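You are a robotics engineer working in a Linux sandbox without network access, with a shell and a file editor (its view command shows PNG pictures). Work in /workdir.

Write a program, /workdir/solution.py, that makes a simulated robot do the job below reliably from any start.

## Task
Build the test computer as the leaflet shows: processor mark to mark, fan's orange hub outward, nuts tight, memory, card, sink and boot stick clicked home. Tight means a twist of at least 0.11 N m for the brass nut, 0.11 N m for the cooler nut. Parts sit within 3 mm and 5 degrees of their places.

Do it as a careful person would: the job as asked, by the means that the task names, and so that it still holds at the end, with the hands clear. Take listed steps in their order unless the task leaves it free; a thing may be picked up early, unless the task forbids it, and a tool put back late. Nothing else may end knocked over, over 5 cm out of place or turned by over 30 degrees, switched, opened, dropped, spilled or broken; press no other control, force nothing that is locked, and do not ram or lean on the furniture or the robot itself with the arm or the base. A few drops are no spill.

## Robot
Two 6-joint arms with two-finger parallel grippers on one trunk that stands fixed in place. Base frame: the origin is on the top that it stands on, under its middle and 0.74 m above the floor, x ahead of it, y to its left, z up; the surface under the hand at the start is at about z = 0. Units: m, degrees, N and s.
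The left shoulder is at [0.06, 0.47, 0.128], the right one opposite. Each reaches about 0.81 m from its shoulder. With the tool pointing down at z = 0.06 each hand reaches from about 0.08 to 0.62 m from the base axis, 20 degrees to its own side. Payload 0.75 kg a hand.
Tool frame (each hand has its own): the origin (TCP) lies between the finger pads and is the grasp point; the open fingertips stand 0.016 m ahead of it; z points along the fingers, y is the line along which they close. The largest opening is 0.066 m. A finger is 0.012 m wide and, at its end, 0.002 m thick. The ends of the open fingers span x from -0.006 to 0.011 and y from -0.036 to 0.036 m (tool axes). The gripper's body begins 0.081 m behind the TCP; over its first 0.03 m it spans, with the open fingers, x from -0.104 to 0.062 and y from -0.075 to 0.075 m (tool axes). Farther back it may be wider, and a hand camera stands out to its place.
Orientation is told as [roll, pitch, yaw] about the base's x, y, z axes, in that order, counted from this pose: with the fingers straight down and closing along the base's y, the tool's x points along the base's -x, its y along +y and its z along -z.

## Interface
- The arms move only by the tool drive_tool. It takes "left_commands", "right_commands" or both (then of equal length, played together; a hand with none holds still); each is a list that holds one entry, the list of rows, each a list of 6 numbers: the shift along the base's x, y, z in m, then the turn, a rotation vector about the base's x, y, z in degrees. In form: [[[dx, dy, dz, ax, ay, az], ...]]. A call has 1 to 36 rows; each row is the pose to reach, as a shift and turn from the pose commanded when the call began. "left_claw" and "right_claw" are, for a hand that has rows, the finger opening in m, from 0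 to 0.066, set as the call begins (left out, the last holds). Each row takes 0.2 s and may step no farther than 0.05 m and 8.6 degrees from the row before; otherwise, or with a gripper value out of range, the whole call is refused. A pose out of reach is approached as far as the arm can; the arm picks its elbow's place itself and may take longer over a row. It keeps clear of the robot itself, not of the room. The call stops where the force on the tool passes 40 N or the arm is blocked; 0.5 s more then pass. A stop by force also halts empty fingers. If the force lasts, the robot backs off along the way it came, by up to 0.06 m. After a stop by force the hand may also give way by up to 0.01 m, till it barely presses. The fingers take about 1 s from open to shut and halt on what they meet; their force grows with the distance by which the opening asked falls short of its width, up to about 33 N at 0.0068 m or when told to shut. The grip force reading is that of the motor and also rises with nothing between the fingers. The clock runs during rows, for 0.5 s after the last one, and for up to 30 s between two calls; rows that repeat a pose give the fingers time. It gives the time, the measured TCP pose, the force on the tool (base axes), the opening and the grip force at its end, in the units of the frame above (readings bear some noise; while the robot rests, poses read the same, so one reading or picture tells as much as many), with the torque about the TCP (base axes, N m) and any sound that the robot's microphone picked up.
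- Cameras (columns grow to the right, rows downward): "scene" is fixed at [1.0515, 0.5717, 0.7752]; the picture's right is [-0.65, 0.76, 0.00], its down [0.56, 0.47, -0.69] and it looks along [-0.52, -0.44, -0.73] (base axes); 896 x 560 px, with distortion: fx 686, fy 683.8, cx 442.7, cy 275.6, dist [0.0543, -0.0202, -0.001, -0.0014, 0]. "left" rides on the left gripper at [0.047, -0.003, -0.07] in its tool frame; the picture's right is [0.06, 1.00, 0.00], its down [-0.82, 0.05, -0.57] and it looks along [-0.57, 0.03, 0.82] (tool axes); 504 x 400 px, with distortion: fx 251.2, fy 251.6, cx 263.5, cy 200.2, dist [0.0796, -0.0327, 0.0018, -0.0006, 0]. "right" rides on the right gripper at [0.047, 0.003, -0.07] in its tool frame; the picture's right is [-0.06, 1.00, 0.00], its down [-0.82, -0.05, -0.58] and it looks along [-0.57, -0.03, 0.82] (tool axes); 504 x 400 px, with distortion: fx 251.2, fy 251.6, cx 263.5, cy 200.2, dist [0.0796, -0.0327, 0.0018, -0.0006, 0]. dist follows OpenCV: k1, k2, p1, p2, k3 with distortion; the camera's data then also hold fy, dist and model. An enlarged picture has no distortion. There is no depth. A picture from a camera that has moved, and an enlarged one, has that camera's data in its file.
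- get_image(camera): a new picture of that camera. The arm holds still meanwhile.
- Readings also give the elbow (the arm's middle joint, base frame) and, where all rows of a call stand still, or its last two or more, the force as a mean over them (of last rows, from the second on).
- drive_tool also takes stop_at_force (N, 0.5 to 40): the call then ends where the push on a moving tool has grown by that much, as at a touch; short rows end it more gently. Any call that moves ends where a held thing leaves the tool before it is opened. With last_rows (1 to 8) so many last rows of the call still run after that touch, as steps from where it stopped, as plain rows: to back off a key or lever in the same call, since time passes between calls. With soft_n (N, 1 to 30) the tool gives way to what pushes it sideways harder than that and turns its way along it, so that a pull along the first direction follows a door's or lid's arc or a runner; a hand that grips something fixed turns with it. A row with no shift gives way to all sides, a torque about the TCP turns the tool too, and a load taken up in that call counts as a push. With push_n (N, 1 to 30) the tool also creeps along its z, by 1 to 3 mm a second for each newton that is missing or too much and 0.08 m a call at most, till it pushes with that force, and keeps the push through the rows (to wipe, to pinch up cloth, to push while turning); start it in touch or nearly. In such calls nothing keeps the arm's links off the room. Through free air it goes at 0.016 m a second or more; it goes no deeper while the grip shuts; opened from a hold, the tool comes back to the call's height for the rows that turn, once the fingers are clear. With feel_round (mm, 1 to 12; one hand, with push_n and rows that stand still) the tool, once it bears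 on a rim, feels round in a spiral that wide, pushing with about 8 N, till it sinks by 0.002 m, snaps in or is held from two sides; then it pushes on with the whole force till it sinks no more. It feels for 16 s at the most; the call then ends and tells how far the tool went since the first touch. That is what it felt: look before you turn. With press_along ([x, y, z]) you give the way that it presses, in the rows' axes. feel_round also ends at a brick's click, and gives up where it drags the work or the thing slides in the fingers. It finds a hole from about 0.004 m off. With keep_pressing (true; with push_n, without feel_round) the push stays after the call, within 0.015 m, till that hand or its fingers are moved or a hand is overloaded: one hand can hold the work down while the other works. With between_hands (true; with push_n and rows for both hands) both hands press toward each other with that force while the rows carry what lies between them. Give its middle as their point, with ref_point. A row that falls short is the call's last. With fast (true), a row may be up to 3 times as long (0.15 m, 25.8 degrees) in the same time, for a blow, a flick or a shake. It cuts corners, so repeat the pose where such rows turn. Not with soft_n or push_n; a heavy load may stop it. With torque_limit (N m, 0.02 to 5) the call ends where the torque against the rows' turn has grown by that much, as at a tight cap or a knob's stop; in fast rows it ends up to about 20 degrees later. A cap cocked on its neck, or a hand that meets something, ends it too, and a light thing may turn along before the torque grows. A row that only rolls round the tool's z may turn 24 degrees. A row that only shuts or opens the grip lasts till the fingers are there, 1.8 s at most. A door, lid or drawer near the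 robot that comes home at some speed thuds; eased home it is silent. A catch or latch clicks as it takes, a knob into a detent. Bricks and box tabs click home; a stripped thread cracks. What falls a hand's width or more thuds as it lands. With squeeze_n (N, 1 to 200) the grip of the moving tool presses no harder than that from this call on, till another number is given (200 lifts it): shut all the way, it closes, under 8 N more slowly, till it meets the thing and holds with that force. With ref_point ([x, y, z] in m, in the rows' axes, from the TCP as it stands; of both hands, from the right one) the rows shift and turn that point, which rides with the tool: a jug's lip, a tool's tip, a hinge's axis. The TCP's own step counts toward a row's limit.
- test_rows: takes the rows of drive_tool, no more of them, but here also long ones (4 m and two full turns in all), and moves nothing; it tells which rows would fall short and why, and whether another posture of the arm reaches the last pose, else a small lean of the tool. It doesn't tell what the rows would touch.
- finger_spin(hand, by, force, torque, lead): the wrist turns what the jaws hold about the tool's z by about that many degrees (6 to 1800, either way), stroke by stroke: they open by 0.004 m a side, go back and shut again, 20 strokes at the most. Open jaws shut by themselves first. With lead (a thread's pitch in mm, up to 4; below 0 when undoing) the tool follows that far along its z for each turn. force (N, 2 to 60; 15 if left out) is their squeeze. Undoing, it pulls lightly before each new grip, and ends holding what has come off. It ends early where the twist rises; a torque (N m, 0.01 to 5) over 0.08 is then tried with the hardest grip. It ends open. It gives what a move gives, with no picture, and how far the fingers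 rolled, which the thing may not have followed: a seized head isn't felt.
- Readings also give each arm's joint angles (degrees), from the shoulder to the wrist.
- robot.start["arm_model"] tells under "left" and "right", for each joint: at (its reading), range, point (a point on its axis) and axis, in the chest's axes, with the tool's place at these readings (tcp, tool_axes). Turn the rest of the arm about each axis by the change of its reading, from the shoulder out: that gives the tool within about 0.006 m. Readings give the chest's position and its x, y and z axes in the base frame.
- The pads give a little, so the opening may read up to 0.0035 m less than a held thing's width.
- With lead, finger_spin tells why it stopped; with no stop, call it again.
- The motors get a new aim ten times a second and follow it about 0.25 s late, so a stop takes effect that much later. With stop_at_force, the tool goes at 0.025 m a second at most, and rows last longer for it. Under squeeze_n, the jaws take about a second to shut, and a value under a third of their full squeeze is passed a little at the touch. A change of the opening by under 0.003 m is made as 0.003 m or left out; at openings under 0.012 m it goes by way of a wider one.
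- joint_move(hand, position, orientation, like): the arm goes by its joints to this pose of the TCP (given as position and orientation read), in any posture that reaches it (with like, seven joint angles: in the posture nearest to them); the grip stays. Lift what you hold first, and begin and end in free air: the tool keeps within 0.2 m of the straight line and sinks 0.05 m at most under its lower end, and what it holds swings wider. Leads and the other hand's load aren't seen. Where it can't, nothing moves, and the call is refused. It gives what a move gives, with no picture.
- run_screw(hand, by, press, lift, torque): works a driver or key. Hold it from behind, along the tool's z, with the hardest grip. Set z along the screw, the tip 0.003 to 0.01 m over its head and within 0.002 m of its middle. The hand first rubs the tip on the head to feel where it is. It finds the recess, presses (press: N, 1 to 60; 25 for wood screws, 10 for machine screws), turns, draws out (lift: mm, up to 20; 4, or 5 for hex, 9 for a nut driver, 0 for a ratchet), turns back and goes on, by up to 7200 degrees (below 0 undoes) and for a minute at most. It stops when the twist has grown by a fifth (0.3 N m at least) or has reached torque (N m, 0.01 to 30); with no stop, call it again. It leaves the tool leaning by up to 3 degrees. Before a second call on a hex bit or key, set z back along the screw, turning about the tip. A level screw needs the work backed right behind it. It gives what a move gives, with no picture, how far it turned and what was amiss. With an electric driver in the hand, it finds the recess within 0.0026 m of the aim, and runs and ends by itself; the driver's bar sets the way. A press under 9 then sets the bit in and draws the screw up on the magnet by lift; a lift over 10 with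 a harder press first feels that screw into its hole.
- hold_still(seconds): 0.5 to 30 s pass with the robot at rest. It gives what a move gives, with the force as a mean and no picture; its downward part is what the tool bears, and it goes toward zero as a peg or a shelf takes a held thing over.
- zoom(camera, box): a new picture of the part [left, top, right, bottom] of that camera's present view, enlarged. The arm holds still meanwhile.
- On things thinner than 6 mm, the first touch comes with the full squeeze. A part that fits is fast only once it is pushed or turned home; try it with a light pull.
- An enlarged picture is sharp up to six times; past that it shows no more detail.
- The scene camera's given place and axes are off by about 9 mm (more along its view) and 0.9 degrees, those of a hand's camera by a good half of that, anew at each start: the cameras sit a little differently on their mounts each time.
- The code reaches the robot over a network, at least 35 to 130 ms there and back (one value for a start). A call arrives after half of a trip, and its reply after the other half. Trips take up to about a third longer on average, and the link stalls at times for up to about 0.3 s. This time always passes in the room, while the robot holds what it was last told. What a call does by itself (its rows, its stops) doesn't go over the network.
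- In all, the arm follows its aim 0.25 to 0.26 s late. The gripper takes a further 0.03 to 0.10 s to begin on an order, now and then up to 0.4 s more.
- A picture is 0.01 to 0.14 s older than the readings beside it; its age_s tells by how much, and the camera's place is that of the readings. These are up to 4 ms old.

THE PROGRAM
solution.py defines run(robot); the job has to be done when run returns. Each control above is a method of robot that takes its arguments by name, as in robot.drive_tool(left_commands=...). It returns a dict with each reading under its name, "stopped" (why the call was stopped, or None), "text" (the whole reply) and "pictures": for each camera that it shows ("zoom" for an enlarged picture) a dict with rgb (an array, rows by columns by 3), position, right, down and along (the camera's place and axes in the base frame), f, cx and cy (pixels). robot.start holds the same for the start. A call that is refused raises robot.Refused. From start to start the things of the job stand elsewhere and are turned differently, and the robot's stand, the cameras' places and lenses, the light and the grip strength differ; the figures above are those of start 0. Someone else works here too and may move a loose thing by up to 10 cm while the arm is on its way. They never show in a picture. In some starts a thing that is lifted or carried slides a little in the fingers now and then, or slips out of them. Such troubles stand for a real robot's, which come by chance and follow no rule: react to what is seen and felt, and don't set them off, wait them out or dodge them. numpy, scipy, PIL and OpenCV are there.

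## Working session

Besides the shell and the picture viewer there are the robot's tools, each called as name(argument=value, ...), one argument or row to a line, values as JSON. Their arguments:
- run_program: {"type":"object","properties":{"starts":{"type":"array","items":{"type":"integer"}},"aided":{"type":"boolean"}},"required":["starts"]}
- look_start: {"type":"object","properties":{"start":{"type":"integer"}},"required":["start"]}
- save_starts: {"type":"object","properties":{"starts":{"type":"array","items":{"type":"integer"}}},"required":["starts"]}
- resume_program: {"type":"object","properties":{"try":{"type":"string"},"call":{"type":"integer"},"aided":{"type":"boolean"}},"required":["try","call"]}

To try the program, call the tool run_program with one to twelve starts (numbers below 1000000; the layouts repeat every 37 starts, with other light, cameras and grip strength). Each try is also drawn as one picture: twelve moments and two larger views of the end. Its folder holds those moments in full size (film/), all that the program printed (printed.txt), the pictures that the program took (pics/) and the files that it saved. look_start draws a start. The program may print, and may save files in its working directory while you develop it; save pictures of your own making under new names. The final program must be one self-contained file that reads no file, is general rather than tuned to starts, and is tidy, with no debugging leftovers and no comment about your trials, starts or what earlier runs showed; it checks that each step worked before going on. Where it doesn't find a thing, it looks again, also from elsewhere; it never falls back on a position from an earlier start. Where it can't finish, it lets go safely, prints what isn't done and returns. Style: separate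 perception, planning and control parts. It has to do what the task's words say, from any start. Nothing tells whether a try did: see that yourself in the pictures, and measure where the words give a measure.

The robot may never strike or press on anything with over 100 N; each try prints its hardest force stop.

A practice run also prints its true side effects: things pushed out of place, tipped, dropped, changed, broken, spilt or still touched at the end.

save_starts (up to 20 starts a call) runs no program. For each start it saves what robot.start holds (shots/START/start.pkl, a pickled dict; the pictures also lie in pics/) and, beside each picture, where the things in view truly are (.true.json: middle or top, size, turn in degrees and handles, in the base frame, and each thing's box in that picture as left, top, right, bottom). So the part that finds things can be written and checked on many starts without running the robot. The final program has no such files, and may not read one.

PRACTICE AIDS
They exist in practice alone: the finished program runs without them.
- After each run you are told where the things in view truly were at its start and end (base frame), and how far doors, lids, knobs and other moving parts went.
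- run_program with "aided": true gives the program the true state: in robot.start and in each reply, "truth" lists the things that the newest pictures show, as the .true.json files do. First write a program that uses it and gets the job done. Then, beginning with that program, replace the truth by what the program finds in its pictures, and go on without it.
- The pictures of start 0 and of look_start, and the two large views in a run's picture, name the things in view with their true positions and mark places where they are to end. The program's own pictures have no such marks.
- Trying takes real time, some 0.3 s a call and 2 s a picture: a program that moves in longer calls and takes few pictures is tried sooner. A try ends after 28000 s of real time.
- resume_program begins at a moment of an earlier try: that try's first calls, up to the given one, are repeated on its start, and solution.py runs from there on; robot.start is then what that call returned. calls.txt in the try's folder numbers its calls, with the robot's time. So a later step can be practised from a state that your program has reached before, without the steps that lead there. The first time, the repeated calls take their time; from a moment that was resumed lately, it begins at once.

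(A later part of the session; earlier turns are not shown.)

```bash
cd /workdir; sed -n 421,700p src/g_planning.py; cat src/b_parts.py
```

```text
    weightless = replace(COIN, weight=0)
    return best_stance(Access(arm, weightless, grasps, [place], moves, obstacles, margin) for arm in world.arms.values())


def hand_axes(leans):
    """Orientations of a hand that closes along a level line."""
    return [rot(Z * yaw * DEG) @ rot(Y * lean * DEG) @ DOWN for yaw, lean in product(range(0, 360, 15), leans)]


def plan_press(world, part):
    """The stance in which the tips of the shut fingers touch the top of a seated part."""
    crown = np.r_[np.array(part.kind.crown) * MM, 0]
    crown[2] = part.shape.top_near(crown[:2])
    tools = [pose(axes, crown - (TIP @ axes.T)[(TIP @ axes[2]).argmin()]) for axes in hand_axes(np.arange(-45, 46, 10))]
    return stance_at(world, tools, 0, part.pose, [raised(-2 * MM), raised(0.02)], world.bodies([part]), 0)


def plan_drag(world):
    """How to pull the frame a little nearer to the arms by a standoff: a stance and the move, or None."""
    x, y = carry(inverse(world.stand.pose), world.frame.pose[:3, 3])[:2]
    if x < 0.43:
        return None
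    obstacles = world.bodies([world.frame]) + [(Shape(world.frame.shape.solids[1:3]), world.frame.pose)]
    for index in (0, 1) if y > 0.015 else (1, 0):
        standoff, move = np.array(STANDOFFS[index]) * MM, PULLS[index] * min((x - 0.41) / 0.033, 1)
        tools = [pose(axes, np.r_[standoff, 0.0205] - axes @ PAD) for axes in hand_axes(np.arange(-40, 41, 10))]
        with suppress(Trouble):
            return stance_at(world, tools, 8.5 * MM, world.frame.pose, [raised(0), partial(np.dot, shift(move))],
                             obstacles, 2 * TAKING), move
    return None


@dataclass
class Swing:
    """A way to turn a part that lies flat about one of its edges: the tool's poses, and the part's before and after."""
    arm: Arm
    tools: np.ndarray
    before: np.ndarray
    after: np.ndarray
    cost: float


def lies_flat(part):
    """Whether a part that is too broad for the fingers lies on its broad side."""
    return part.kind in (FAN, CARD, DRIVE) and abs(part.pose[2, (part.shape.high - part.shape.low).argmin()]) > 0.8


def best_swing(world, part, swings, opening):
    """Of some swings, the one that is easiest for its arm and leaves the hand the most room."""
    obstacles, best = world.bodies([part]), None
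    for swing in swings:
        smooth = np.abs(np.diff(swing.arm.joints_for(swing.tools)[0], axis=0)).max() < 30 * DEG
        swing.cost += posture_cost(swing.arm, swing.tools).max() if smooth else np.inf
    for swing in sorted(swings, key=lambda swing: swing.cost):
        if swing.cost >= (best.cost if best else 60):
            break
        swing.cost += max(hand_cost(tool, opening, obstacles) + link_cost(swing.arm, tool, obstacles) for tool in swing.tools[::3])
        swing.cost += hand_cost(swing.tools[0], opening, [part.body])
        best = swing if swing.cost < (best.cost if best else 60) else best
    if best is None:
        raise Trouble(f"no room to raise the {part.name}")
    return best


def plan_rearing(world, card):
    """Lift the card by the tab of its bracket until it stands on its far end. At first the pads slip round on the tab."""
    place, swings = card.pose, []
    spin, angles = unit(np.cross(place[:3, 1], Z)), np.linspace(0, np.arccos(place[2, 1]), 13)
    hinge = min(carry(place, np.array([[0, -80, 58], [30, -80, 58]]) * MM), key=lambda corner: corner[2])
    places = [turn_about(spin * angle, hinge) @ place for angle in angles]
    for arm, (grasp, _), slip in product(world.arms.values(), CARD_TAB.tools(-X * np.sign(place[2, 0])), (35, 50, 65)):
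        tools = [turn_about(-spin * min(angle, slip * DEG), carry(each @ grasp, PAD)) @ each @ grasp
                 for angle, each in zip(angles, places)]
        swings.append(Swing(arm, np.array(tools), place, places[-1], slip / 20 + max(lean_cost(np.array(tools))) / 2))
    return best_swing(world, card, swings, NARROWEST)


def plan_tipping(world, part):
    """Push a slab's narrow face forward and up with the shut fingertips until the slab stands on the opposite one."""
    place, half, swings = part.pose, (part.shape.high - part.shape.low) / 2, []
    thin, loose = half.argmin(), world.bodies([part, world.table])
    up, relief = place[:3, thin] * np.sign(place[2, thin]), Relief(world.bodies([part]), BENCH_LOW, BENCH_HIGH)
    for axis, sign in product({0, 1, 2} - {thin}, (1, -1)):
        ahead = sign * place[:3, axis]
        hinge, touch = part.middle + ahead * half[axis] - up * half[thin], part.middle - ahead * half[axis] + 0.35 * up * half[thin]
        level, angles = unit(ahead * [1, 1, 0]), np.linspace(0, np.arccos(-ahead[2]), 16)
        moves = [shift(level * 8 * MM * min(angle / (25 * DEG), 1)) @ turn_about(np.cross(up, ahead) * angle, hinge) for angle in angles]
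        tips = [touch - 6 * MM * level] + [carry(move, touch + 2 * MM * ahead) for move in moves]
        after = moves[-1] @ place
        foot = carry(after, part.shape.skin)
        ground = relief.under(foot[foot[:, 2] < foot[:, 2].min() + 2 * MM] + 4 * MM * np.array([[level], [-level]]))
        cost = 40 * half[axis] + 6 * (np.ptp(ground) > 2 * MM) + 3 * angles[-1]
        cost += 30 * ((foot[:, :2] < BENCH_LOW) | (foot[:, :2] > BENCH_HIGH)).any()
        cost += 20 * any(gap(carry(move @ place, part.shape.skin), loose, 4 * MM) < 4 * MM for move in moves[5::5])
        for arm, lean, roll in product(world.arms.values(), (25, 35, 45, 55), range(0, 360, 90)):
            along = rot(np.cross(level, Z) * lean * DEG) @ -Z
            across = rot(along * roll * DEG) @ np.cross(level, Z)
            axes = np.c_[np.cross(across, along), across, along]
            tools = [pose(axes, tip - axes @ TIP[(TIP @ axes.T @ level).argmax()] if roll % 180 == 0 else tip - axes @ TIP.mean(axis=0))
                     for tip in tips]
            swings.append(Swing(arm, np.array(tools), place, after, cost + abs(lean - 45) / 10 + 2 * (roll % 180 == 0)))
    return best_swing(world, part, swings, 0)


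def plan_pick(world, part):
    """A stance for taking a part up at all."""
    obstacles = world.bodies([part])
    return best_stance(take for grasps in (part.kind.grasps, part.kind.lying_grasps(part.pose)) if grasps
                       for take in takings(world, part, grasps, obstacles))


def plan_aside(world, part):
    """A stance for leaving a held part in its holder, or else on a free spot of the table, as upright as may be."""
    arm, obstacles = world.holder(part), world.bodies(world.family(part))
    choices = [[part.holder]] if part.holder is not None else []
    for _, attitudes in groupby(part.kind.attitudes, lambda axes: round(axes[2, 2])):
        places = [at(x, y * arm.side, yaw=yaw) @ pose(axes, -Z * (part.shape.corners @ axes[2]).min())
                  for axes in attitudes for x, y, yaw in product((-230, -180, -60, 40), (170, 300, 400, 500), (0, 120, 240))]
        choices.append([place for place in places
                        if gap(carry(place, part.shape.skin[::4]) + 9 * MM * Z, obstacles, 8 * MM) >= 8 * MM])
    for places in filter(None, choices):
        stance = Access(arm, part.kind, held_grasp(world, part), places, [raised(0), raised(0.03)], obstacles, LEAVING).stance(0)
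        if stance.cost < 30:
            return stance
    raise Trouble(f"no place to put the {part.name} down")


def raised(height):
    return lambda place: shift(Z * height) @ place


def line(arm, start, end, step=15 * MM):
    """Joint angles along a straight line of the tool, without its start."""
    move, turn = difference(start, end)
    count = int(max(np.linalg.norm(move) / step, np.linalg.norm(turn) / (5 * DEG))) + 1
    tools = np.array([between(start, end, (index + 1) / count) for index in range(count)])
    return list(np.clip(arm.joints_for(tools)[0], JOINT_LOW - 4 * DEG, JOINT_HIGH + 4 * DEG))


def stride(start, end):
    """A length for the way between two sets of joint angles, in which turns of the tool count too."""
    move, turn = difference(posture(start).tool, posture(end).tool)
    return max(np.linalg.norm(move), 0.32 * np.linalg.norm(turn), 0.2 * np.abs(end - start).max())


def paced(waypoints, longest, shortest):
    """Points along a path in joint space, closer together near its ends, with their distance from the nearer end."""
    fine = [waypoints[0]]
    for start, end in zip(waypoints, waypoints[1:]):
        count = int(np.abs(end - start).max() / (8 * DEG)) + 1
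        fine += [start + (end - start) * (index + 1) / count for index in range(count)]
    marks = np.cumsum([0] + [stride(start, end) + 1e-9 for start, end in zip(fine, fine[1:])])
    spots = [0.0]
    while spots[-1] < marks[-1]:
        spots.append(spots[-1] + min(longest, shortest + 0.6 * spots[-1], shortest + 0.4 * (marks[-1] - spots[-1])))
    spots = np.array(spots[1:]) * marks[-1] / spots[-1]
    return np.array([np.interp(spots, marks, column) for column in np.transpose(fine)]).T, np.minimum(spots, marks[-1] - spots)


class Router:
    """Finds a way for one arm and its load past the things and the other arm."""
    MARGIN = 14 * MM

    def __init__(self, world, arm, opening):
        load = world.family(arm.tool)
        self.arm = arm
        self.obstacles = world.bodies(load) + world.other(arm).bodies()
        carried = [(thing.shape, inverse(arm.tool.pose) @ thing.pose) for thing in load]
        self.points = np.concatenate([skin(hand_bodies(at(), opening), 3)] + [
            carry(place, shape.skin[::len(shape.skin) // 700 + 1]) for shape, place in carried])

    def room(self, joints):
        *links, tool = self.arm.links_at(joints)
        return min(gap(carry(tool, self.points), self.obstacles, self.MARGIN),
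                   gap(skin(zip(LINKS, links), 4), self.obstacles[1:], self.MARGIN))

    def shortfall(self, waypoints, least, enough):
        """By how much the path comes too close to something; near its ends it may be as close as they are."""
        worst = 0.0
        for joints, distance in zip(*paced(waypoints, 22 * MM, 8 * MM)):
            worst = max(worst, min(self.MARGIN - MM, least - 1.5 * MM + 0.08 * distance) - self.room(joints))
            if worst > enough:
                break
        return worst

    def ways(self, start, end):
        arm = self.arm
        first, last = arm.links_at(start)[2], arm.links_at(end)[2]
        yield [start, end]
        for height in (0.09, 0.14, 0.19, 0.25, 0.32, 0.39):
            up, over = (shift(Z * max(height - tool[2, 3], 0)) @ tool for tool in (first, last))
            rise, fall = line(arm, first, up, 0.03), line(arm, over, last, 0.03)[:-1] + [end]
            top = line(arm, over, over)
            yield [start] + rise + top + fall
            if height > 0.2:
                middle = np.r_[(start[0] + end[0]) / 2, arm.joints_for(rest_pose(arm, 0.45, height))[0][1:]]
                yield [start] + rise + [middle] + top + fall

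    def way(self, start, end):
        """The first of some ever higher ways that is free, or else the least cramped, and its shortfall."""
        least = min(self.room(start), self.room(end))
        best, worst = None, np.inf
        for waypoints in self.ways(start, end):
            shortfall = self.shortfall(waypoints, least, worst if worst < np.inf else 0.02)
            if shortfall < worst:
                best, worst = waypoints, shortfall
            if worst == 0:
                break
        return best, worst


def way_out(world, arm, opening, room):
    """A short straight move to where the hand has some room at an opening. Empty if none is needed, or none is found."""
    now, then = Router(world, arm, arm.opening), Router(world, arm, opening)
    tool, least = arm.tool.pose, min(now.room(arm.joints) - 1.5 * MM, room)
    if then.room(arm.joints) >= room:
        return []
    ways = (Z, unit(Z - tool[:3, 2]), unit(Z + 0.8 * unit(arm.shoulder.pose[:3, 3] - tool[:3, 3])))
    for distance, way in product((0.02, 0.04, 0.07, 0.11, 0.16), ways):
        waypoints = line(arm, tool, shift(way * distance) @ tool)
        if then.room(waypoints[-1]) >= room and min(map(now.room, waypoints)) >= least:
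            return waypoints
    return []


def rest_pose(arm, reach=0.22, height=0.27):
    """The hand in front of its shoulder, out of the other's way and out of the scene camera's sight lines."""
    return arm.shoulder.pose @ pose(rot(Y * -12 * DEG) @ DOWN, [reach, 0.03 * arm.side, height - SHOULDER[2]])


def lookout(world, arm, point, distance, bearing=None):
    """A tool pose from which the arm's camera sees a point past the fingers, if need be from a given side; or None."""
    sight = unit(arm.camera.local[:3, :3] @ [0, -0.33, 1])
    tools, costs = [], []
    for heading, slant, roll in product(np.arange(-180, 180, 30), (0, 20, 40), np.arange(-180, 180, 30)):
        along = rot(Z * heading * DEG) @ rot(Y * -slant * DEG) @ -Z
        turn = np.cross(sight, along)
        axes = rot(along * roll * DEG) @ rot(unit(turn) * np.arccos(sight @ along))
        tools.append(pose(axes, point - distance * along - axes @ arm.camera.local[:3, 3]))
        costs.append((slant / 40) ** 2 if bearing is None else 12 * np.sum((along - bearing) ** 2))
    tools = np.array(tools)
    costs = np.array(costs) + posture_cost(arm, tools) + 0.3 * lean_cost(tools)
    costs += np.abs(arm.joints_for(tools)[0] - arm.joints).max(axis=1) / (120 * DEG)
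    router = Router(world, arm, WIDEST)
    for index in np.argsort(costs)[:40]:
        if costs[index] < np.inf and router.room(arm.joints_for(tools[index])[0]) >= router.MARGIN:
            return tools[index]
    return None
# ======================================================================================
# The kinds of part: how each may be gripped, how it may lie, and what it takes to seat it
# ======================================================================================


@dataclass
class Pinch:
    """Two opposite faces: their normal, distance, and the spots between them for the pads, best first (mm)."""
    axis: np.ndarray
    width: float
    spots: list
    sweep: float = 60

    def tools(self, inward):
        """Tool poses with their costs, leaning about the line between the pads by up to the sweep from a direction."""
        angles = [angle for angle in np.arange(-180, 180, 7.5) if abs(angle) <= self.sweep]
        for (*spot, cost), angle, side in product(self.spots, angles, (1, -1)):
            along, across = rot(self.axis * angle * DEG) @ inward, side * self.axis
            axes = np.c_[np.cross(across, along), across, along]
            yield pose(axes, np.array(spot) * MM - axes @ PAD), cost


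@dataclass
class Grasps:
    """Tool poses in a part's frame, with the width gripped and a cost for each."""
    tools: np.ndarray
    widths: np.ndarray
    costs: np.ndarray
    checked: dict = field(default_factory=dict)

    @staticmethod
    def listed(entries):
        """Grasps from a list of (tool, width, cost), without repeats."""
        found = {fingerprint(entry[0]): entry for entry in reversed(entries)}
        return Grasps(*map(np.array, zip(*found.values()))) if found else None

    def free(self, index, shape):
        """Whether the open hand keeps clear of the part itself."""
        if index not in self.checked:
            hand = hand_bodies(self.tools[index], opened(self.widths[index], 2.5 * MM))
            self.checked[index] = gap(skin(hand), [(shape, at())], MM) >= 0.15 * MM
        return self.checked[index]


@dataclass(eq=False)
class Kind:
    """Heights are in millimetres above the seat: of its mouth, of the part before it is fastened, and of letting go.
    Pinches serve while it is upright, holds when it has fallen."""
    shape: Shape
    pinches: list
    holds: list
    mouth: float
    snug: float = 0.0
    let_go: float = 0.0
    alike: list = field(default_factory=lambda: [at()])
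    twins: list = field(default_factory=lambda: [at()])
    clicks: bool = False
    screws: bool = False
    stands: bool = False
    focus: tuple = (0, 0, 0)
    crown: tuple = (0, 0)
    aside: tuple = (0, 0, 0)
    weight: float = 0.1
    play: float = 0.0

    @cached_property
    def middle(self):
        return (self.shape.low + self.shape.high) / 2

    @cached_property
    def size(self):
        return np.linalg.norm(self.shape.high - self.shape.low) / 2

    @cached_property
    def attitudes(self):
        """The ways in which it stands or lies steadily on a level top, as far as their outlines differ."""
        found = {}
        for tip, yaw in product((0 * X, 90 * X, -90 * X, 90 * Y, -90 * Y, 180 * X), range(0, 360, 15)):
            turned = at(yaw=yaw) @ pose(rot(tip * DEG))
            looks = (pose((turned @ first @ second)[:3, :3]) for first in self.alike for second in self.twins)
            extent = np.abs(pose(rot(tip * DEG))[:3, :3]) @ (self.shape.high - self.shape.low)
            if extent[:2].min() > 0.24 * extent[2]:
                found.setdefault(min(map(fingerprint, looks)), turned[:3, :3])
        return sorted(found.values(), key=lambda axes: -round(axes[2, 2]))

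    @cached_property
    def grasps(self):
        found = []
        for pinch in self.pinches:
            inward = -Z if abs(pinch.axis[2]) < 0.5 else X
            for tool, cost in pinch.tools(inward):
                found += [(turn @ tool, pinch.width * MM, cost) for turn in self.alike]
        return Grasps.listed(found)

    def lying_grasps(self, place):
        """Grasps from above on a part that lies any way: deep enough to reach its faces, yet clear of what it lies on."""
        found = []
        for hold, turn in product(self.holds, self.alike):
            down = -(place @ turn)[2, :3]
            if abs(hold.axis @ down) > 0.8:
                continue
            floor = (self.shape.skin @ down).max()
            for tool, cost in hold.tools(unit(down - hold.axis * (hold.axis @ down))):
                lowest = (carry(tool, TIP) @ down).max() + abs(hold.axis @ down) * hold.width * MM / 2
                for lift in max(lowest - floor + 0.8 * MM, 0) + np.array([0, 2.5 * MM]):
                    if lift * (tool[:3, 2] @ down) < 4.9 * MM and lift * abs(tool[:3, 0] @ down) < 3 * MM:
                        found.append((turn @ shift(-lift * down) @ tool, hold.width * MM, cost + 4 + lift / MM))
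        return Grasps.listed(found)


def fingerprint(matrix):
    return np.round(matrix[:3] * [99.7, 99.7, 99.7, 1997]).astype(int).tobytes()


def turns(count, axis=Z, centre=(0, 0, 0)):
    return [turn_about(axis * 2 * np.pi * index / count, np.array(centre) * MM) for index in range(count)]


def grid(xs, ys, zs, middle=(0, 0), cost=0.0):
    """Spots for the pads: the worse the farther from the middle, and each level a little worse than the one before."""
    return [(x, y, z, cost + np.hypot(x - middle[0], y - middle[1]) / 15 + 0.4 * rank)
            for x, y, (rank, z) in product(xs, ys, enumerate(zs))]


def nut_kind(colour):
    return Kind(nut(colour), [Pinch(Y, 15.7, grid([0], [0], (8, 9.5)))],
                [Pinch(Y, 15.7, grid([0], [0], [7.9])), Pinch(Z, 12.9, grid([0], [0], [6.45]))],
                mouth=7.2, snug=4.2, alike=turns(24), stands=True, screws=True)


BOARD = Kind(board(), [Pinch(Y, 44.5, grid([3.4], [0], (4.8, 5.6, 6.4), (3.4, 0)), 45),
                       Pinch(X, 44.5, grid([20], [16.6], (4.8, 5.6, 6.4), (20, 0)), 45)], [], mouth=9, weight=3)
BRASS_NUT, COOLER_NUT = nut_kind(BRASS), nut_kind(BLACK)
COIN = Kind(coin(), [Pinch(X, 3.2, grid([0], [0], (15, 17, 19)), 0)], [Pinch(Y, 20, grid([0], [0], [10]))],
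            mouth=8.4, alike=turns(24, X, (0, 0, 10)), play=4.5)
SINK = Kind(sink(), [Pinch(X, 24, grid([0], (0, -9, 9), (9, 12))), Pinch(Y, 36, grid([0], [0], (9, 12)))],
            [Pinch(axis, width, grid([0], [0], [8.5])) for axis, width in ((X, 24), (Y, 36), (Z, 17))],
            mouth=3.5, snug=1.1, alike=turns(2), clicks=True, stands=True)
PROCESSOR = Kind(processor(), [Pinch(axis, 35, grid([0], [0], (5.6, 6.3, 7, 7.6)), 40) for axis in (X, Y)],
                 [Pinch(axis, 35, grid([0], [0], [2.3])) for axis in (X, Y)], mouth=2, twins=turns(4), stands=True)
CONTACT_FRAME = Kind(
    contact_frame(),
    [Pinch(Y, 56, grid((0, -18, 18), [0], (5, 5.8, 6.6))), Pinch(X, 56, grid([0], (0, -18, 18), (5, 5.8, 6.6))),
     Pinch(Y, 5.45, grid([0], (25.3, -25.3), (5, 5.8, 6.6))), Pinch(X, 5.45, grid((25.3, -25.3), [0], (5, 5.8, 6.6)))],
    [Pinch(Y, 5.45, grid((0, -15, 15), (25.3, -25.3), [3.25])), Pinch(X, 5.45, grid((25.3, -25.3), (0, -15, 15), [3.25])),
     Pinch(Z, 6.5, grid((25.3, -25.3), (25.3, 0, -25.3), [3.25]) + grid([0], (25.3, -25.3), [3.25]))],
    mouth=4.7, stands=True)
COOLER = Kind(cooler(), [Pinch(Y, 40, grid((0, -22, 22), [0], (92, 99)), 100)],
              [Pinch(Y, 40, grid((-28, 28), [0], (80, 95))), Pinch(X, 18.2, grid([0], (-50, 50), [9.5])),
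               Pinch(X, 35.6, grid([0], (-12, 12), [4]))], mouth=10, weight=3, stands=True)
FAN = Kind(fan(), [Pinch(Y, 25, grid([0], [0], [77]) + grid((-30, 30), [0], [74]), 100)],
           [Pinch(Y, 25, grid((-35, 0, 35), [0], (75, 5)) + grid((-35, 35), [0], [40]))],
           mouth=45, let_go=10, twins=turns(2), weight=1, aside=(0, -6, 0), stands=True)
MEMORY = Kind(memory(), [Pinch(Y, 6.6, grid((0, -15, 15, -30, 30, -50, 52), [0], (29, 34)), 100)],
              [Pinch(Y, 6.6, grid((0, -25, 25, -52, 52), [0], (30, 17))), Pinch(Z, 40, grid((0, -20, 20, -40, 40), [0], [20]))],
              mouth=4.5, snug=0.7, twins=turns(2), clicks=True, weight=0.3)
CARD_TAB = Pinch(Z, 1.6, grid([14], [111], [111.2]))
CARD = Kind(card(), [Pinch(X, 30.8, grid([14.6], (0, -20, 20, -45, 45), [92], (14.6, 0))
                           + grid([14.6], (0, -20, 20), (76, 62), (14.6, 0), 2), 100)],
            [Pinch(X, 30.8, grid([14.6], (0, -35, 35, -70, 80), (95, 22), (14.6, 0)) + grid([14.6], (-70, 80), [58], (14.6, 0)))],
            mouth=8.2, snug=1.6, clicks=True, focus=(7, 55, 55), crown=(4, 0), weight=3)
BOOT_STICK = Kind(boot_stick(), [Pinch(X, 9.1, grid([0], (0, -5, 5), (36, 41, 31, 26, 21)), 90),
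                                 Pinch(Y, 18, grid([0], [0], (36, 41, 22)), 90)],
                  [Pinch(axis, width, grid([0], [0], (28, 38, 18))) for axis, width in ((X, 9.1), (Y, 18))],
                  mouth=7.6, snug=4, clicks=True)
DRIVE = Kind(drive(), [Pinch(Y, 9.7, grid((0, -20, 20), [0], [88]), 100)],
             [Pinch(Y, 9.7, grid((-28, 0, 28), [0], (92, 8)) + grid((-28, 28), [0], [50]))], mouth=31, weight=0.6)
```

```bash
cd /workdir; cat lg; grep -n "=====" runs/015_start49/log.txt; awk '/===== 4/,/===== 5/' runs/015_start49/log.txt | grep -v '#' | grep -E "lower|enter|sight|REVIEW|TROUBLE" | cut -c1-150 | head -48
```

```text
#!/bin/bash
# lg RUN [pattern-from] [n]: filtered log
grep -v -E '#|guess|haul|stroke |travel|stops so far|^.[0-9]+ [0-9]+. (lower|push|at grasp|sight) ' runs/$1/log.txt | sed -e 's/np.True_/T/g; s/np.False_/F/g; s/  */ /g' | cut -c1-170
76:[55 75] ===== 0 main board
106:[83 105] ===== 3 coin cell
140:[126 160] ===== 4 chipset sink
304:[283 313] ===== 5 processor
493:[474 492] ===== 6 contact frame
623:[606 719] ===== 11 memory stick
[140 191] sight [1 1 1 1] [-0.1 -0.6 15.8  0.4 -0.1  0.2]
[143 193] sight [1 1 1 1] [ 0.2 -0.2  8.6  0.9 -0.1 -0.1]
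[146 196] enter 0 2.24
[147 197] lower -1.0 2 [0. 0.] 0.0 [ 0.7 -2.1  3.6 -0.2  0.2 -0.3] [ 9.24 -5.6   4.93]
[148 198] lower 2.14 3 [1.2  0.07] 1.0 [ 1.7 -2.   3.6 -0.2 -0.   0.1] [ 9.07 -7.5   3.84]
[149 198] lower 2.13 3 [-1.2  -0.07] 1.0 [-0.3 -1.1  3.5 -0.   0.1 -0.4] [13.18 -7.86  0.55]
[150 199] lower 2.0 3 [-1.2  -0.07] 2.5 [-0.9 -0.7  3.3 -0.1  0.4 -0.1] [ 6.71 -2.43  3.62]
[151 200] lower 1.82 3 [-0.07  1.2 ] 1.0 [0.3 0.5 0.9 0.1 0.1 0.2] [ 9.37 -7.8   2.74]
[152 201] lower -0.65 3 [-0.07  1.2 ] 2.5 [ 0.2  0.6  0.9  0.1  0.  -0.1] [ 3.54 -3.66  0.81]
[153 202] lower -0.64 3 [ 0.07 -1.2 ] 1.0 [ 0.8 -0.4  1.  -0.3  0.   0. ] [-9.9   8.4   4.26]
[154 203] lower -0.49 3 [ 0.07 -1.2 ] 2.5 [ 0.6 -1.9  0.8 -0.5 -0.1  0.1] [1.37 1.32 5.1 ]
[155 204] lower -0.73 3 [0.79 0.9 ] 1.0 [ 0.5 -1.7  0.8 -0.4  0.   0.2] [ 8.25 -6.21  4.03]
[156 204] lower -0.66 3 [0.79 0.9 ] 2.5 [ 0.5 -1.3  0.8 -0.2  0.1  0.4] [-2.89 -1.03  1.59]
[157 205] lower -0.73 3 [-0.79 -0.9 ] 1.0 [ 0.3 -1.   0.8 -0.2  0.   0.1] [-8.48  6.21  3.17]
[158 206] lower -0.72 3 [-0.79 -0.9 ] 2.5 [ 0.  -1.5  0.8 -0.4  0.  -0.1] [11.03 -4.08  4.54]
[159 207] lower -0.74 3 [-0.9   0.79] 1.0 [-0.8 -0.5  1.  -0.1  0.2 -0.2] [-4.41  0.85  1.09]
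[160 208] lower -0.54 3 [-0.9   0.79] 2.5 [-0.9 -0.4  0.9 -0.1  0.1 -0. ] [ 5.44 -5.04  3.82]
[161 209] lower -0.64 3 [ 0.9  -0.79] 1.0 [ 0.5 -1.4  1.  -0.4 -0.3  0.2] [ 2.8  -1.47  4.51]
[164 209] sight [1 1 1 1] [-0.5  0.4  8.8 -0.4 -0.1  0.3]
[167 214] enter 1 0.81
[168 215] lower -1.0 2 [0. 0.] 0.0 [ 0.9 -0.8  2.7 -0.7 -0.2  0.1] [ 3.88 -0.15  8.11]
[169 215] lower 1.24 3 [1.6 0.1] 1.0 [ 0.9 -0.7  2.9 -0.7 -0.2  0.2] [-6.67  5.34  6.27]
[170 216] lower 1.35 3 [1.6 0.1] 2.5 [ 0.9 -0.7  2.8 -0.7 -0.1  0.2] [ 1.09 -1.28  8.8 ]
[171 217] lower 1.32 3 [-1.6 -0.1] 1.0 [ 0.4 -1.   2.9 -0.4 -0.3  0.3] [13.77 -7.85  3.25]
[172 218] lower 1.4 3 [-1.6 -0.1] 2.5 [-1.3  0.1  3.  -0.2 -0.   0.1] [-0.21  0.5   0.5 ]
[173 219] lower 1.52 3 [-0.1  1.6] 1.0 [-1.1  0.2  3.  -0.2  0.  -0.1] [-11.28   6.29   4.76]
[174 220] lower 1.51 3 [-0.1  1.6] 2.5 [-0.6  0.3  2.8 -0.2  0.   0. ] [-0.1  -1.79  5.9 ]
[175 220] lower 1.3 3 [ 0.1 -1.6] 1.0 [ 0.8 -1.   2.9 -0.3 -0.3  0.4] [-1.36  4.29  6.59]
[176 221] lower 1.41 3 [ 0.1 -1.6] 2.5 [ 0.8 -1.1  2.9 -0.6 -0.2  0.2] [-9.91  9.1   4.86]
[177 222] lower 1.4 3 [1.06 1.2 ] 1.0 [-0.1  1.1  3.5  0.2  0.1  0.1] [-12.36   5.97  -1.84]
[178 223] lower 2.01 3 [1.06 1.2 ] 2.5 [ 0.9  1.1  3.   0.2 -0.1  0.3] [ 2.73 -3.97  3.61]
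[179 224] lower 1.48 3 [-1.06 -1.2 ] 1.0 [ 0.8  0.3  2.6 -0.4 -0.1  0. ] [-3.26  4.07  6.09]
[180 225] lower 1.05 3 [-1.06 -1.2 ] 2.5 [ 0.7  0.2  2.5 -0.1 -0.1  0.3] [10.11 -2.29  3.43]
[181 226] lower 0.97 3 [-1.2   1.06] 1.0 [-0.5  0.9  2.8 -0.2  0.1 -0.3] [ 2.82 -2.47  2.41]
[182 226] lower 1.27 3 [-1.2   1.06] 2.5 [-0.6  1.   2.8 -0.2  0.1 -0.3] [ 9.25 -5.7   4.33]
[183 227] lower 1.27 3 [ 1.2  -1.06] 1.0 [ 0.8 -0.5  2.5 -0.5 -0.1  0.2] [-11.41   8.69   5.96]
[184 228] lower 1.03 3 [ 1.2  -1.06] 2.5 [ 1.  -1.   2.6 -0.6 -0.1  0.2] [-16.55  12.74   6.23]
[187 229] sight [1 1 1 1] [ 0.2  0.3  6.1 -0.3  0.2 -0.5]
[187 229] enter 2 0.5
[188 232] lower -1.0 2 [0. 0.] 0.0 [ 1.2 -0.5  2.9 -0.6  0.  -0.4] [-6.08  6.14  6.27]
[189 233] lower 1.39 3 [2.   0.13] 1.0 [ 2.1 -0.9  3.2 -0.7 -0.1 -0.1] [-5.46  4.25  6.88]
[190 234] lower 1.7 3 [-2.   -0.13] 1.0 [ 1.6 -0.3  2.9 -0.4 -0.1 -0.3] [12.77 -7.16  2.55]
[191 234] lower 1.39 3 [-2.   -0.13] 2.5 [ 0.3 -0.2  3.  -0.3  0.2 -0.4] [ 5.82 -2.14  1.22]
[192 235] lower 1.45 3 [-0.13  2.  ] 1.0 [ 0.   0.2  3.  -0.   0.2 -0.3] [ 5.43 -3.94  2.52]
[193 236] lower 1.54 3 [-0.13  2.  ] 2.5 [ 0.1  0.3  3.   0.1  0.1 -0.2] [ 3.24 -4.36  1.91]
[194 237] lower 1.5 3 [ 0.13 -2.  ] 1.0 [ 0.9 -1.   2.9 -0.1  0.   0.1] [-10.94  11.1    6.75]
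[195 238] lower 1.35 3 [ 0.13 -2.  ] 2.5 [ 0.9 -1.   2.8 -0.4  0.1 -0.1] [-10.31   9.3    4.26]
[196 238] lower 1.33 3 [1.32 1.51] 1.0 [ 1.  -1.   2.9 -0.1  0.   0. ] [ 7.05 -5.42  4.03]
```

```bash
cd /workdir; for s in 40 41 43 44 45 46 47 48 49 38 51; do awk -v s=$s '/=====/{t=$0} /enter/{n[t]++} /lower/{l[t]++} END{for(k in n) print s, k, "enter", n[k], "lower", l[k]}' runs/015_start$s/log.txt; done | sed 's/\[[0-9 ]*\] =====//' | sort -k2,2n | column -t | head -60; cat src/a_geometry.py | sed -n 1,232p | grep -E "^def |^class |^    def " | tr '\n' ';' | cut -c1-2500
```

```text
def rot(vector):;def rotvec(matrix):;def pose(rotation=None, position=(0, 0, 0)):;def at(x=0.0, y=0.0, z=0.0, yaw=0.0):;def shift(vector):;def turn_about(vector, centre):;def inverse(matrix):;def carry(matrix, points):;def unit(vectors):;def yaw_of(matrix):;def wrap(angle):;def difference(start, end):;def between(start, end, share):;def upright(place, model):;def ranges(counts):;class Solid:;def box(xs, ys, zs, colour, exact=True):;def bevelled(xs, ys, zs, colour, bevel):;def rod(centre, radius, span, colour, axis=2, sides=20, exact=True):;def walls(xs, ys, zs, thickness, colour):;def about(middle, half):;class Shape:;    def __init__(self, solids):;    def top_near(self, point):;    def skin(self):;    def patches(self):;def gap(points, bodies, reach):;def skin(bodies, step=1):;bash: column: command not found
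```

```bash
cd /workdir; grep -h locate runs/015_start*/log.txt | sed -e 's/  */ /g' | cut -c1-140; for s in 40 41 43 44 45 46 47 48 49 38 51; do awk -v s=$s '/=====/{t=$4 " " $5} /enter/{n[t]++} /lower/{l[t]++} END{for(k in n) printf "%s:%s e%d l%d; ", s, k, n[k], l[k]}' runs/015_start$s/log.txt; echo; done
```

```text
[141 204] locate video card 2 1 0.35 -0.87 1 [ 228.1 -487.3 114.1 179.7 0.1 -0.4]
[151 233] locate video card 3 1 0.22 -0.75 1 [ 222.8 -483.3 109.6 177. -0.8 7.1]
[165 305] locate video card 13 4 0.47 0.46 2 [-226.2 -350.9 28.2 -1.1 80.6 0.8]
[184 363] locate video card 4 2 0.35 0.21 1 [-226.5 -349.4 28.1 -5.2 80.4 1.1]
[193 418] locate video card 17 6 0.46 0.31 1 [-115. -332.1 46.4 137. 1.1 -116.2]
[201 472] locate video card 19 4 0.55 0.33 2 [-115. -332.8 46.4 136.6 1.1 -115.9]
[220 534] locate video card 5 0 0.6 0.16 3 [-124.6 -188.3 97.9 84.9 -60.4 -46.5]
[229 586] locate video card 7 0 0.59 0.26 3 [-126.7 -190.5 94.4 83.2 -60.9 -45.9]
[103 160] locate coin cell 4 0 0.64 -0.27 3 [149. 412.7 3.5 -0.7 -6.5 -0.1]
[121 196] locate coin cell 1 0 0.48 -1.0 0 [ -81.5 -392. 16.4 -3.2 -137.2 1.9]
[204 372] locate coin cell 4 1 0.59 -0.36 3 [150.3 413.4 4.5 -0.3 -8.5 0.4]
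[223 410] locate coin cell 1 0 0.29 -0.17 1 [ -64.6 -399.6 18.4 2.1 -132.4 -0.7]
[306 582] locate coin cell 4 1 0.56 -0.19 3 [149.9 413.2 3.9 0.8 -8.5 0.1]
[327 620] locate coin cell 1 0 0.32 -0.01 1 [ -66.3 -397.6 17. 0.7 -133.5 0. ]
[410 785] locate coin cell 4 1 0.58 -0.36 3 [150.4 413.7 4.5 0.7 -8.6 0.4]
[155 212] locate fan 6 3 0.81 0.39 3 [-89.8 235.1 4.9 -0.2 0.2 0.1]
[140 204] locate fan 19 3 0.81 1.77 3 [-242.2 277.2 0.2 -0.1 0.2 33.8]
[170 285] locate fan 19 13 0.8 1.64 3 [-165.7 259.7 8.1 -3. -10.6 30. ]
[194 358] locate fan 22 4 0.81 1.89 3 [-242.3 269.8 11.8 48.5 94.6 94.2]
[213 415] locate fan 20 10 0.77 1.5 3 [-247.9 266. 11.4 48.2 94.4 94.3]
[231 478] locate fan 14 11 0.19 0.77 0 [-188.2 318.1 79.3 78.2 151.5 -18.4]
[241 535] locate fan 27 0 0.81 1.7 3 [-177.2 316.1 12.1 82.3 -42.9 -42.4]
[257 590] locate fan 23 13 0.77 1.48 3 [-248.4 266. 11.5 48.2 94.2 94.4]
[274 652] locate fan 21 16 0.79 1.64 3 [-178.2 315.8 12. 82.4 -42.7 -42.5]
[290 713] locate fan 26 13 0.78 1.67 3 [-248.6 265.2 11.4 47.9 94.6 94.6]
[308 775] locate fan 21 14 0.82 1.6 3 [-178.6 315.5 12.2 82.4 -42.4 -42. ]
[72 110] locate slim drive 4 2 0.77 0.76 3 [ 9.7 299.9 4.4 -0.7 0. -0.2]
[112 147] locate memory stick 4 1 0.69 0.74 3 [ 42.2 380.6 11.2 1.8 6.2 -0.3]
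[104 167] locate boot stick 6 2 0.81 1.15 3 [ 90.4 348.6 3.9 0.1 -0.2 0.2]
[167 275] locate chipset sink 22 11 0.85 2.37 2 [-70.5 283.6 4.4 -0.7 0.4 100.7]
[110 173] locate processor 4 1 0.73 -0.05 3 [ 83.6 235.8 12.3 0.2 0.3 -0.2]
[126 220] locate processor 4 2 0.78 0.0 3 [ 84.1 236.1 13.6 -0. 0. -0.1]
[205 484] locate processor 4 1 0.79 0.0 3 [ 84. 236. 13.5 0.1 0.2 -0.2]
[227 542] locate processor 4 2 0.78 -0.02 3 [ 83.9 236. 13.6 -0. -0. -0.1]
[81 114] locate tower cooler 4 0 0.69 0.2 3 [-88.5 376.9 8.4 8.5 -0.3 0. ]
[95 178] locate tower cooler 4 1 0.73 0.16 3 [-88.5 376.9 8.5 8.5 -0.3 0. ]
[74 121] locate main board 4 2 0.61 0.22 3 [ 61.8 -323. 19.5 -0.2 -0.1 -0.5]
[123 218] locate video card 4 2 0.73 0.22 3 [-112.7 -337.9 5.3 -0. 0.5 -0.2]
[513 608] locate contact frame 2 0 0.69 2.0 3 [ -3.5 91.3 32. 47.1 -13.6 -29.8]
[151 269] locate video card 2 0 0.25 -0.41 0 [ 248.6 -474.4 109.5 -177.8 2.6 17.9]
[162 326] locate video card 22 0 0.65 0.9 2 [-151.9 -396.4 30.2 -126.4 1. 127. ]
[181 390] locate video card 14 0 0.7 0.2 3 [-150.3 -271.9 78.8 68.1 -70.2 -69.7]
[190 457] locate video card 15 3 0.7 0.34 3 [-150.6 -272.3 79.1 68.7 -69.9 -69.9]
[225 619] locate video card 11 1 0.75 0.34 3 [-150.6 -272. 79.9 68.8 -69.9 -69.9]
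[266 742] locate video card 10 0 0.76 -0.05 3 [ -25.8 -304.6 77.4 72.6 1.7 -1.8]
[274 782] locate video card 10 9 0.3 -0.45 1 [ -32.7 -331.4 71.9 66.2 4.1 -5.3]
40:0 main e1 l2; 
41:7 tower e1 l5; 41:10 fan e1 l4; 41:0 main e1 l2; 
43:17 slim e1 l3; 43:16 slim e1 l3; 
44:0 main e1 l2; 44:12 memory e1 l3; 44:11 memory e1 l2; 
45:4 chipset e1 l11; 45:15 boot e1 l9; 45:0 main e1 l2; 
46:0 main e1 l3; 
47:0 main e1 l2; 
48:13 video e1 l4; 48:0 main e1 l2; 
49:4 chipset e7 l94; 49:6 contact e4 l40; 49:5 processor e7 l107; 49:0 main e1 l5; 49:11 memory e1 l2; 49:3 coin e1 l2; 
38:13 video e2 l18; 38:0 main e2 l9; 38:14 brass e1 l11; 
51:0 main e1 l7; 
```

```bash
cd /workdir; ./lg 015_start42 | sed -n 1,75p | cut -c1-150
```

```text
[32 51] SURVEY [('brass nut', array([144.4, 296.8, 3.9, -0. , 0. , -0.1])), ('brass nut', array([144.1, 260.1, 3.8, 0.1, 0.1, -0.4])), ('brass nut', a
[54 75] frame [-27.3 16.3 -0. 0. -0. -0.1]
[54 75] ===== 0 main board
[54 75] ROUTE main board [('r', 2, 15), ('r', 2, 15)] False
[63 92] grip main board 44.2 44.5 33.1
[65 93] taken [ 0.58 0.49 -8.8 ] 44.2 [ 0.5 -0. 0.3 0.1 0.5 -0.3]
[72 100] enter 0 0.36
[79 106] REVIEW main board [T, T] True 0.0 -0.46 [-0.4 -0.2 -0.7 -0. 0.1 -0.1]
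[79 106] ===== 7 tower cooler
[79 106] ROUTE tower cooler [('l', 2, 30), ('l', 3, 30), ('r', 2, 23), ('r', 2, 23)] False
[87 122] grip tower cooler 39.7 40.0 32.6
[89 123] taken [ 0.48 0.69 -6.7 ] 39.7 [-0.7 0.3 -0.6 -0. -0.4 -0.3]
[101 138] ROUTE tower cooler [('r', 2, 22), ('r', 2, 23)] False
[111 154] grip tower cooler 39.7 40.0 33.3
[113 155] taken [ 0.58 0.69 -7.1 ] 39.7 [ 0.1 -0.1 0.7 0.1 0.4 0.1]
[122 169] enter 0 0.4
[129 174] REVIEW tower cooler [T, T] True 0.0 0.65 [ 0.3 1.4 0.6 0. -0. 0. ]
[129 174] ===== 10 fan
[130 174] twins fan scene [-96. 96.] 96
[130 174] ROUTE fan [('l', 3, 45), ('l', 4, 45), ('r', 2, 23), ('r', 2, 23)] False
fan: no free way for the left arm
[131 182] TROUBLE Trouble('no free way for the left arm')
[140 204] locate fan 19 3 0.81 1.77 3 [-242.2 277.2 0.2 -0.1 0.2 33.8]
[141 204] twins fan scene [-96. 96.] 96
[141 204] ROUTE fan [('l', 3, 45), ('l', 4, 45), ('r', 2, 22), ('r', 2, 23)] False
[150 245] grip fan 24.2 25.0 33.1
[152 246] taken [-1.51 0.39 -5.7 ] 24.2 [-0.9 0.7 -0.3 -0.4 -0.3 -0.2]
[154 250] DROP fan [-243.3 232.4 70.2 15.1 49.3 -138.3]
fan: it slipped out of the left hand
[156 252] TROUBLE Dropped('it slipped out of the left hand')
fan: no free way for the left arm
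[158 253] TROUBLE Trouble('no free way for the left arm')
[160 257] TEXT left hand out of reach, approached as far as the arm can: row 2 (row 2: joint 5 at its end (1 is at the shoulder); short by 0.014 m and
[170 285] locate fan 19 13 0.8 1.64 3 [-165.7 259.7 8.1 -3. -10.6 30. ]
[171 285] twins fan scene [-107. 107.] 107
[171 285] ROUTE fan [('l', 10, 18), ('l', 4, 8), ('r', 2, 22), ('r', 2, 23)] False
[180 328] grip fan 24.2 25.0 33.1
[182 329] taken [ 0.69 -0.6 -5.1 ] 24.2 [ 1.1 1.1 1.6 -0.8 -0.4 0.3]
[183 332] STOPPED stopped in row 5 (left hand): the held thing left the tool; the commanded pose is now the measured one
[183 332] TEXT stopped in row 5 (left hand): the held thing left the tool; the commanded pose is now the measured one
fan: it slipped out of the left hand
[183 332] TROUBLE Dropped('it slipped out of the left hand')
[194 358] locate fan 22 4 0.81 1.89 3 [-242.3 269.8 11.8 48.5 94.6 94.2]
[194 358] SWING left 6.99 [-242.3 269.8 11.8 48.5 94.6 94.2] [-259. 257.8 -0.7 -0.3 0.1 125.4] [-0.58 -0.41 -0.71] [-0.58 -0.41 -0.71]
[203 400] swung [0.13 0.64 0.91] [-2.51 1.39 0.4 ] 0.0
[213 415] locate fan 20 10 0.77 1.5 3 [-247.9 266. 11.4 48.2 94.4 94.3]
[213 415] SWING left 15.41 [-247.9 266. 11.4 48.2 94.4 94.3] [-166.3 324.8 79.1 82.3 159.6 -0.3] [ 0.67 0.48 -0.57] [ 0.67 0.48 -0.57]
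[221 465] swung [-0.01 0.87 -0.18] [-0.6 1.4 2.2] 0.0
[231 478] locate fan 14 11 0.19 0.77 0 [-188.2 318.1 79.3 78.2 151.5 -18.4]
fan: the fan doesn't stand
[231 478] TROUBLE Missing("the fan doesn't stand")
[241 535] locate fan 27 0 0.81 1.7 3 [-177.2 316.1 12.1 82.3 -42.9 -42.4]
[241 535] SWING left 6.98 [-177.2 316.1 12.1 82.3 -42.9 -42.4] [-259.5 258.3 79.6 159.7 -82.7 0.5] [-0.58 -0.41 -0.71] [-0.58 -0.41 -0.71]
[247 576] swung [ 0.03 -0.46 -0.2 ] [-3.02 2.88 0.81] 0.0
[257 590] locate fan 23 13 0.77 1.48 3 [-248.4 266. 11.5 48.2 94.2 94.4]
[257 590] SWING left 15.29 [-248.4 266. 11.5 48.2 94.2 94.4] [-166.7 324.7 79.3 82.4 159.7 -0.3] [ 0.67 0.47 -0.57] [ 0.67 0.47 -0.57]
[264 640] swung [-1.23 0.39 0.45] [0.39 2.4 1.4 ] 0.0
[274 652] locate fan 21 16 0.79 1.64 3 [-178.2 315.8 12. 82.4 -42.7 -42.5]
[274 652] SWING left 6.98 [-178.2 315.8 12. 82.4 -42.7 -42.5] [-260.3 257.8 79.4 159.9 -82.5 0.2] [-0.58 -0.41 -0.71] [-0.58 -0.41 -0.71]
[280 699] swung [0.27 0.06 0.22] [ 6.02 -3.16 -1.01] 0.0
[290 713] locate fan 26 13 0.78 1.67 3 [-248.6 265.2 11.4 47.9 94.6 94.6]
[290 713] SWING left 15.39 [-248.6 265.2 11.4 47.9 94.6 94.6] [-167.4 324.5 79.1 81.7 160. -0.3] [ 0.66 0.48 -0.57] [ 0.66 0.48 -0.57]
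[298 763] swung [-0.53 -0.69 0.41] [0.19 2.5 2.4 ] 0.0
[308 775] locate fan 21 14 0.82 1.6 3 [-178.6 315.5 12.2 82.4 -42.4 -42. ]
[308 775] SWING left 15.35 [-178.6 315.5 12.2 82.4 -42.4 -42. ] [-161.9 327.5 -0.4 -0.1 -0.3 -54.1] [ 0.57 0.41 -0.71] [ 0.57 0.41 -0.71]
[309 808] TIME UP
time up
[309 808] RSS 401 cpu 681.45
```

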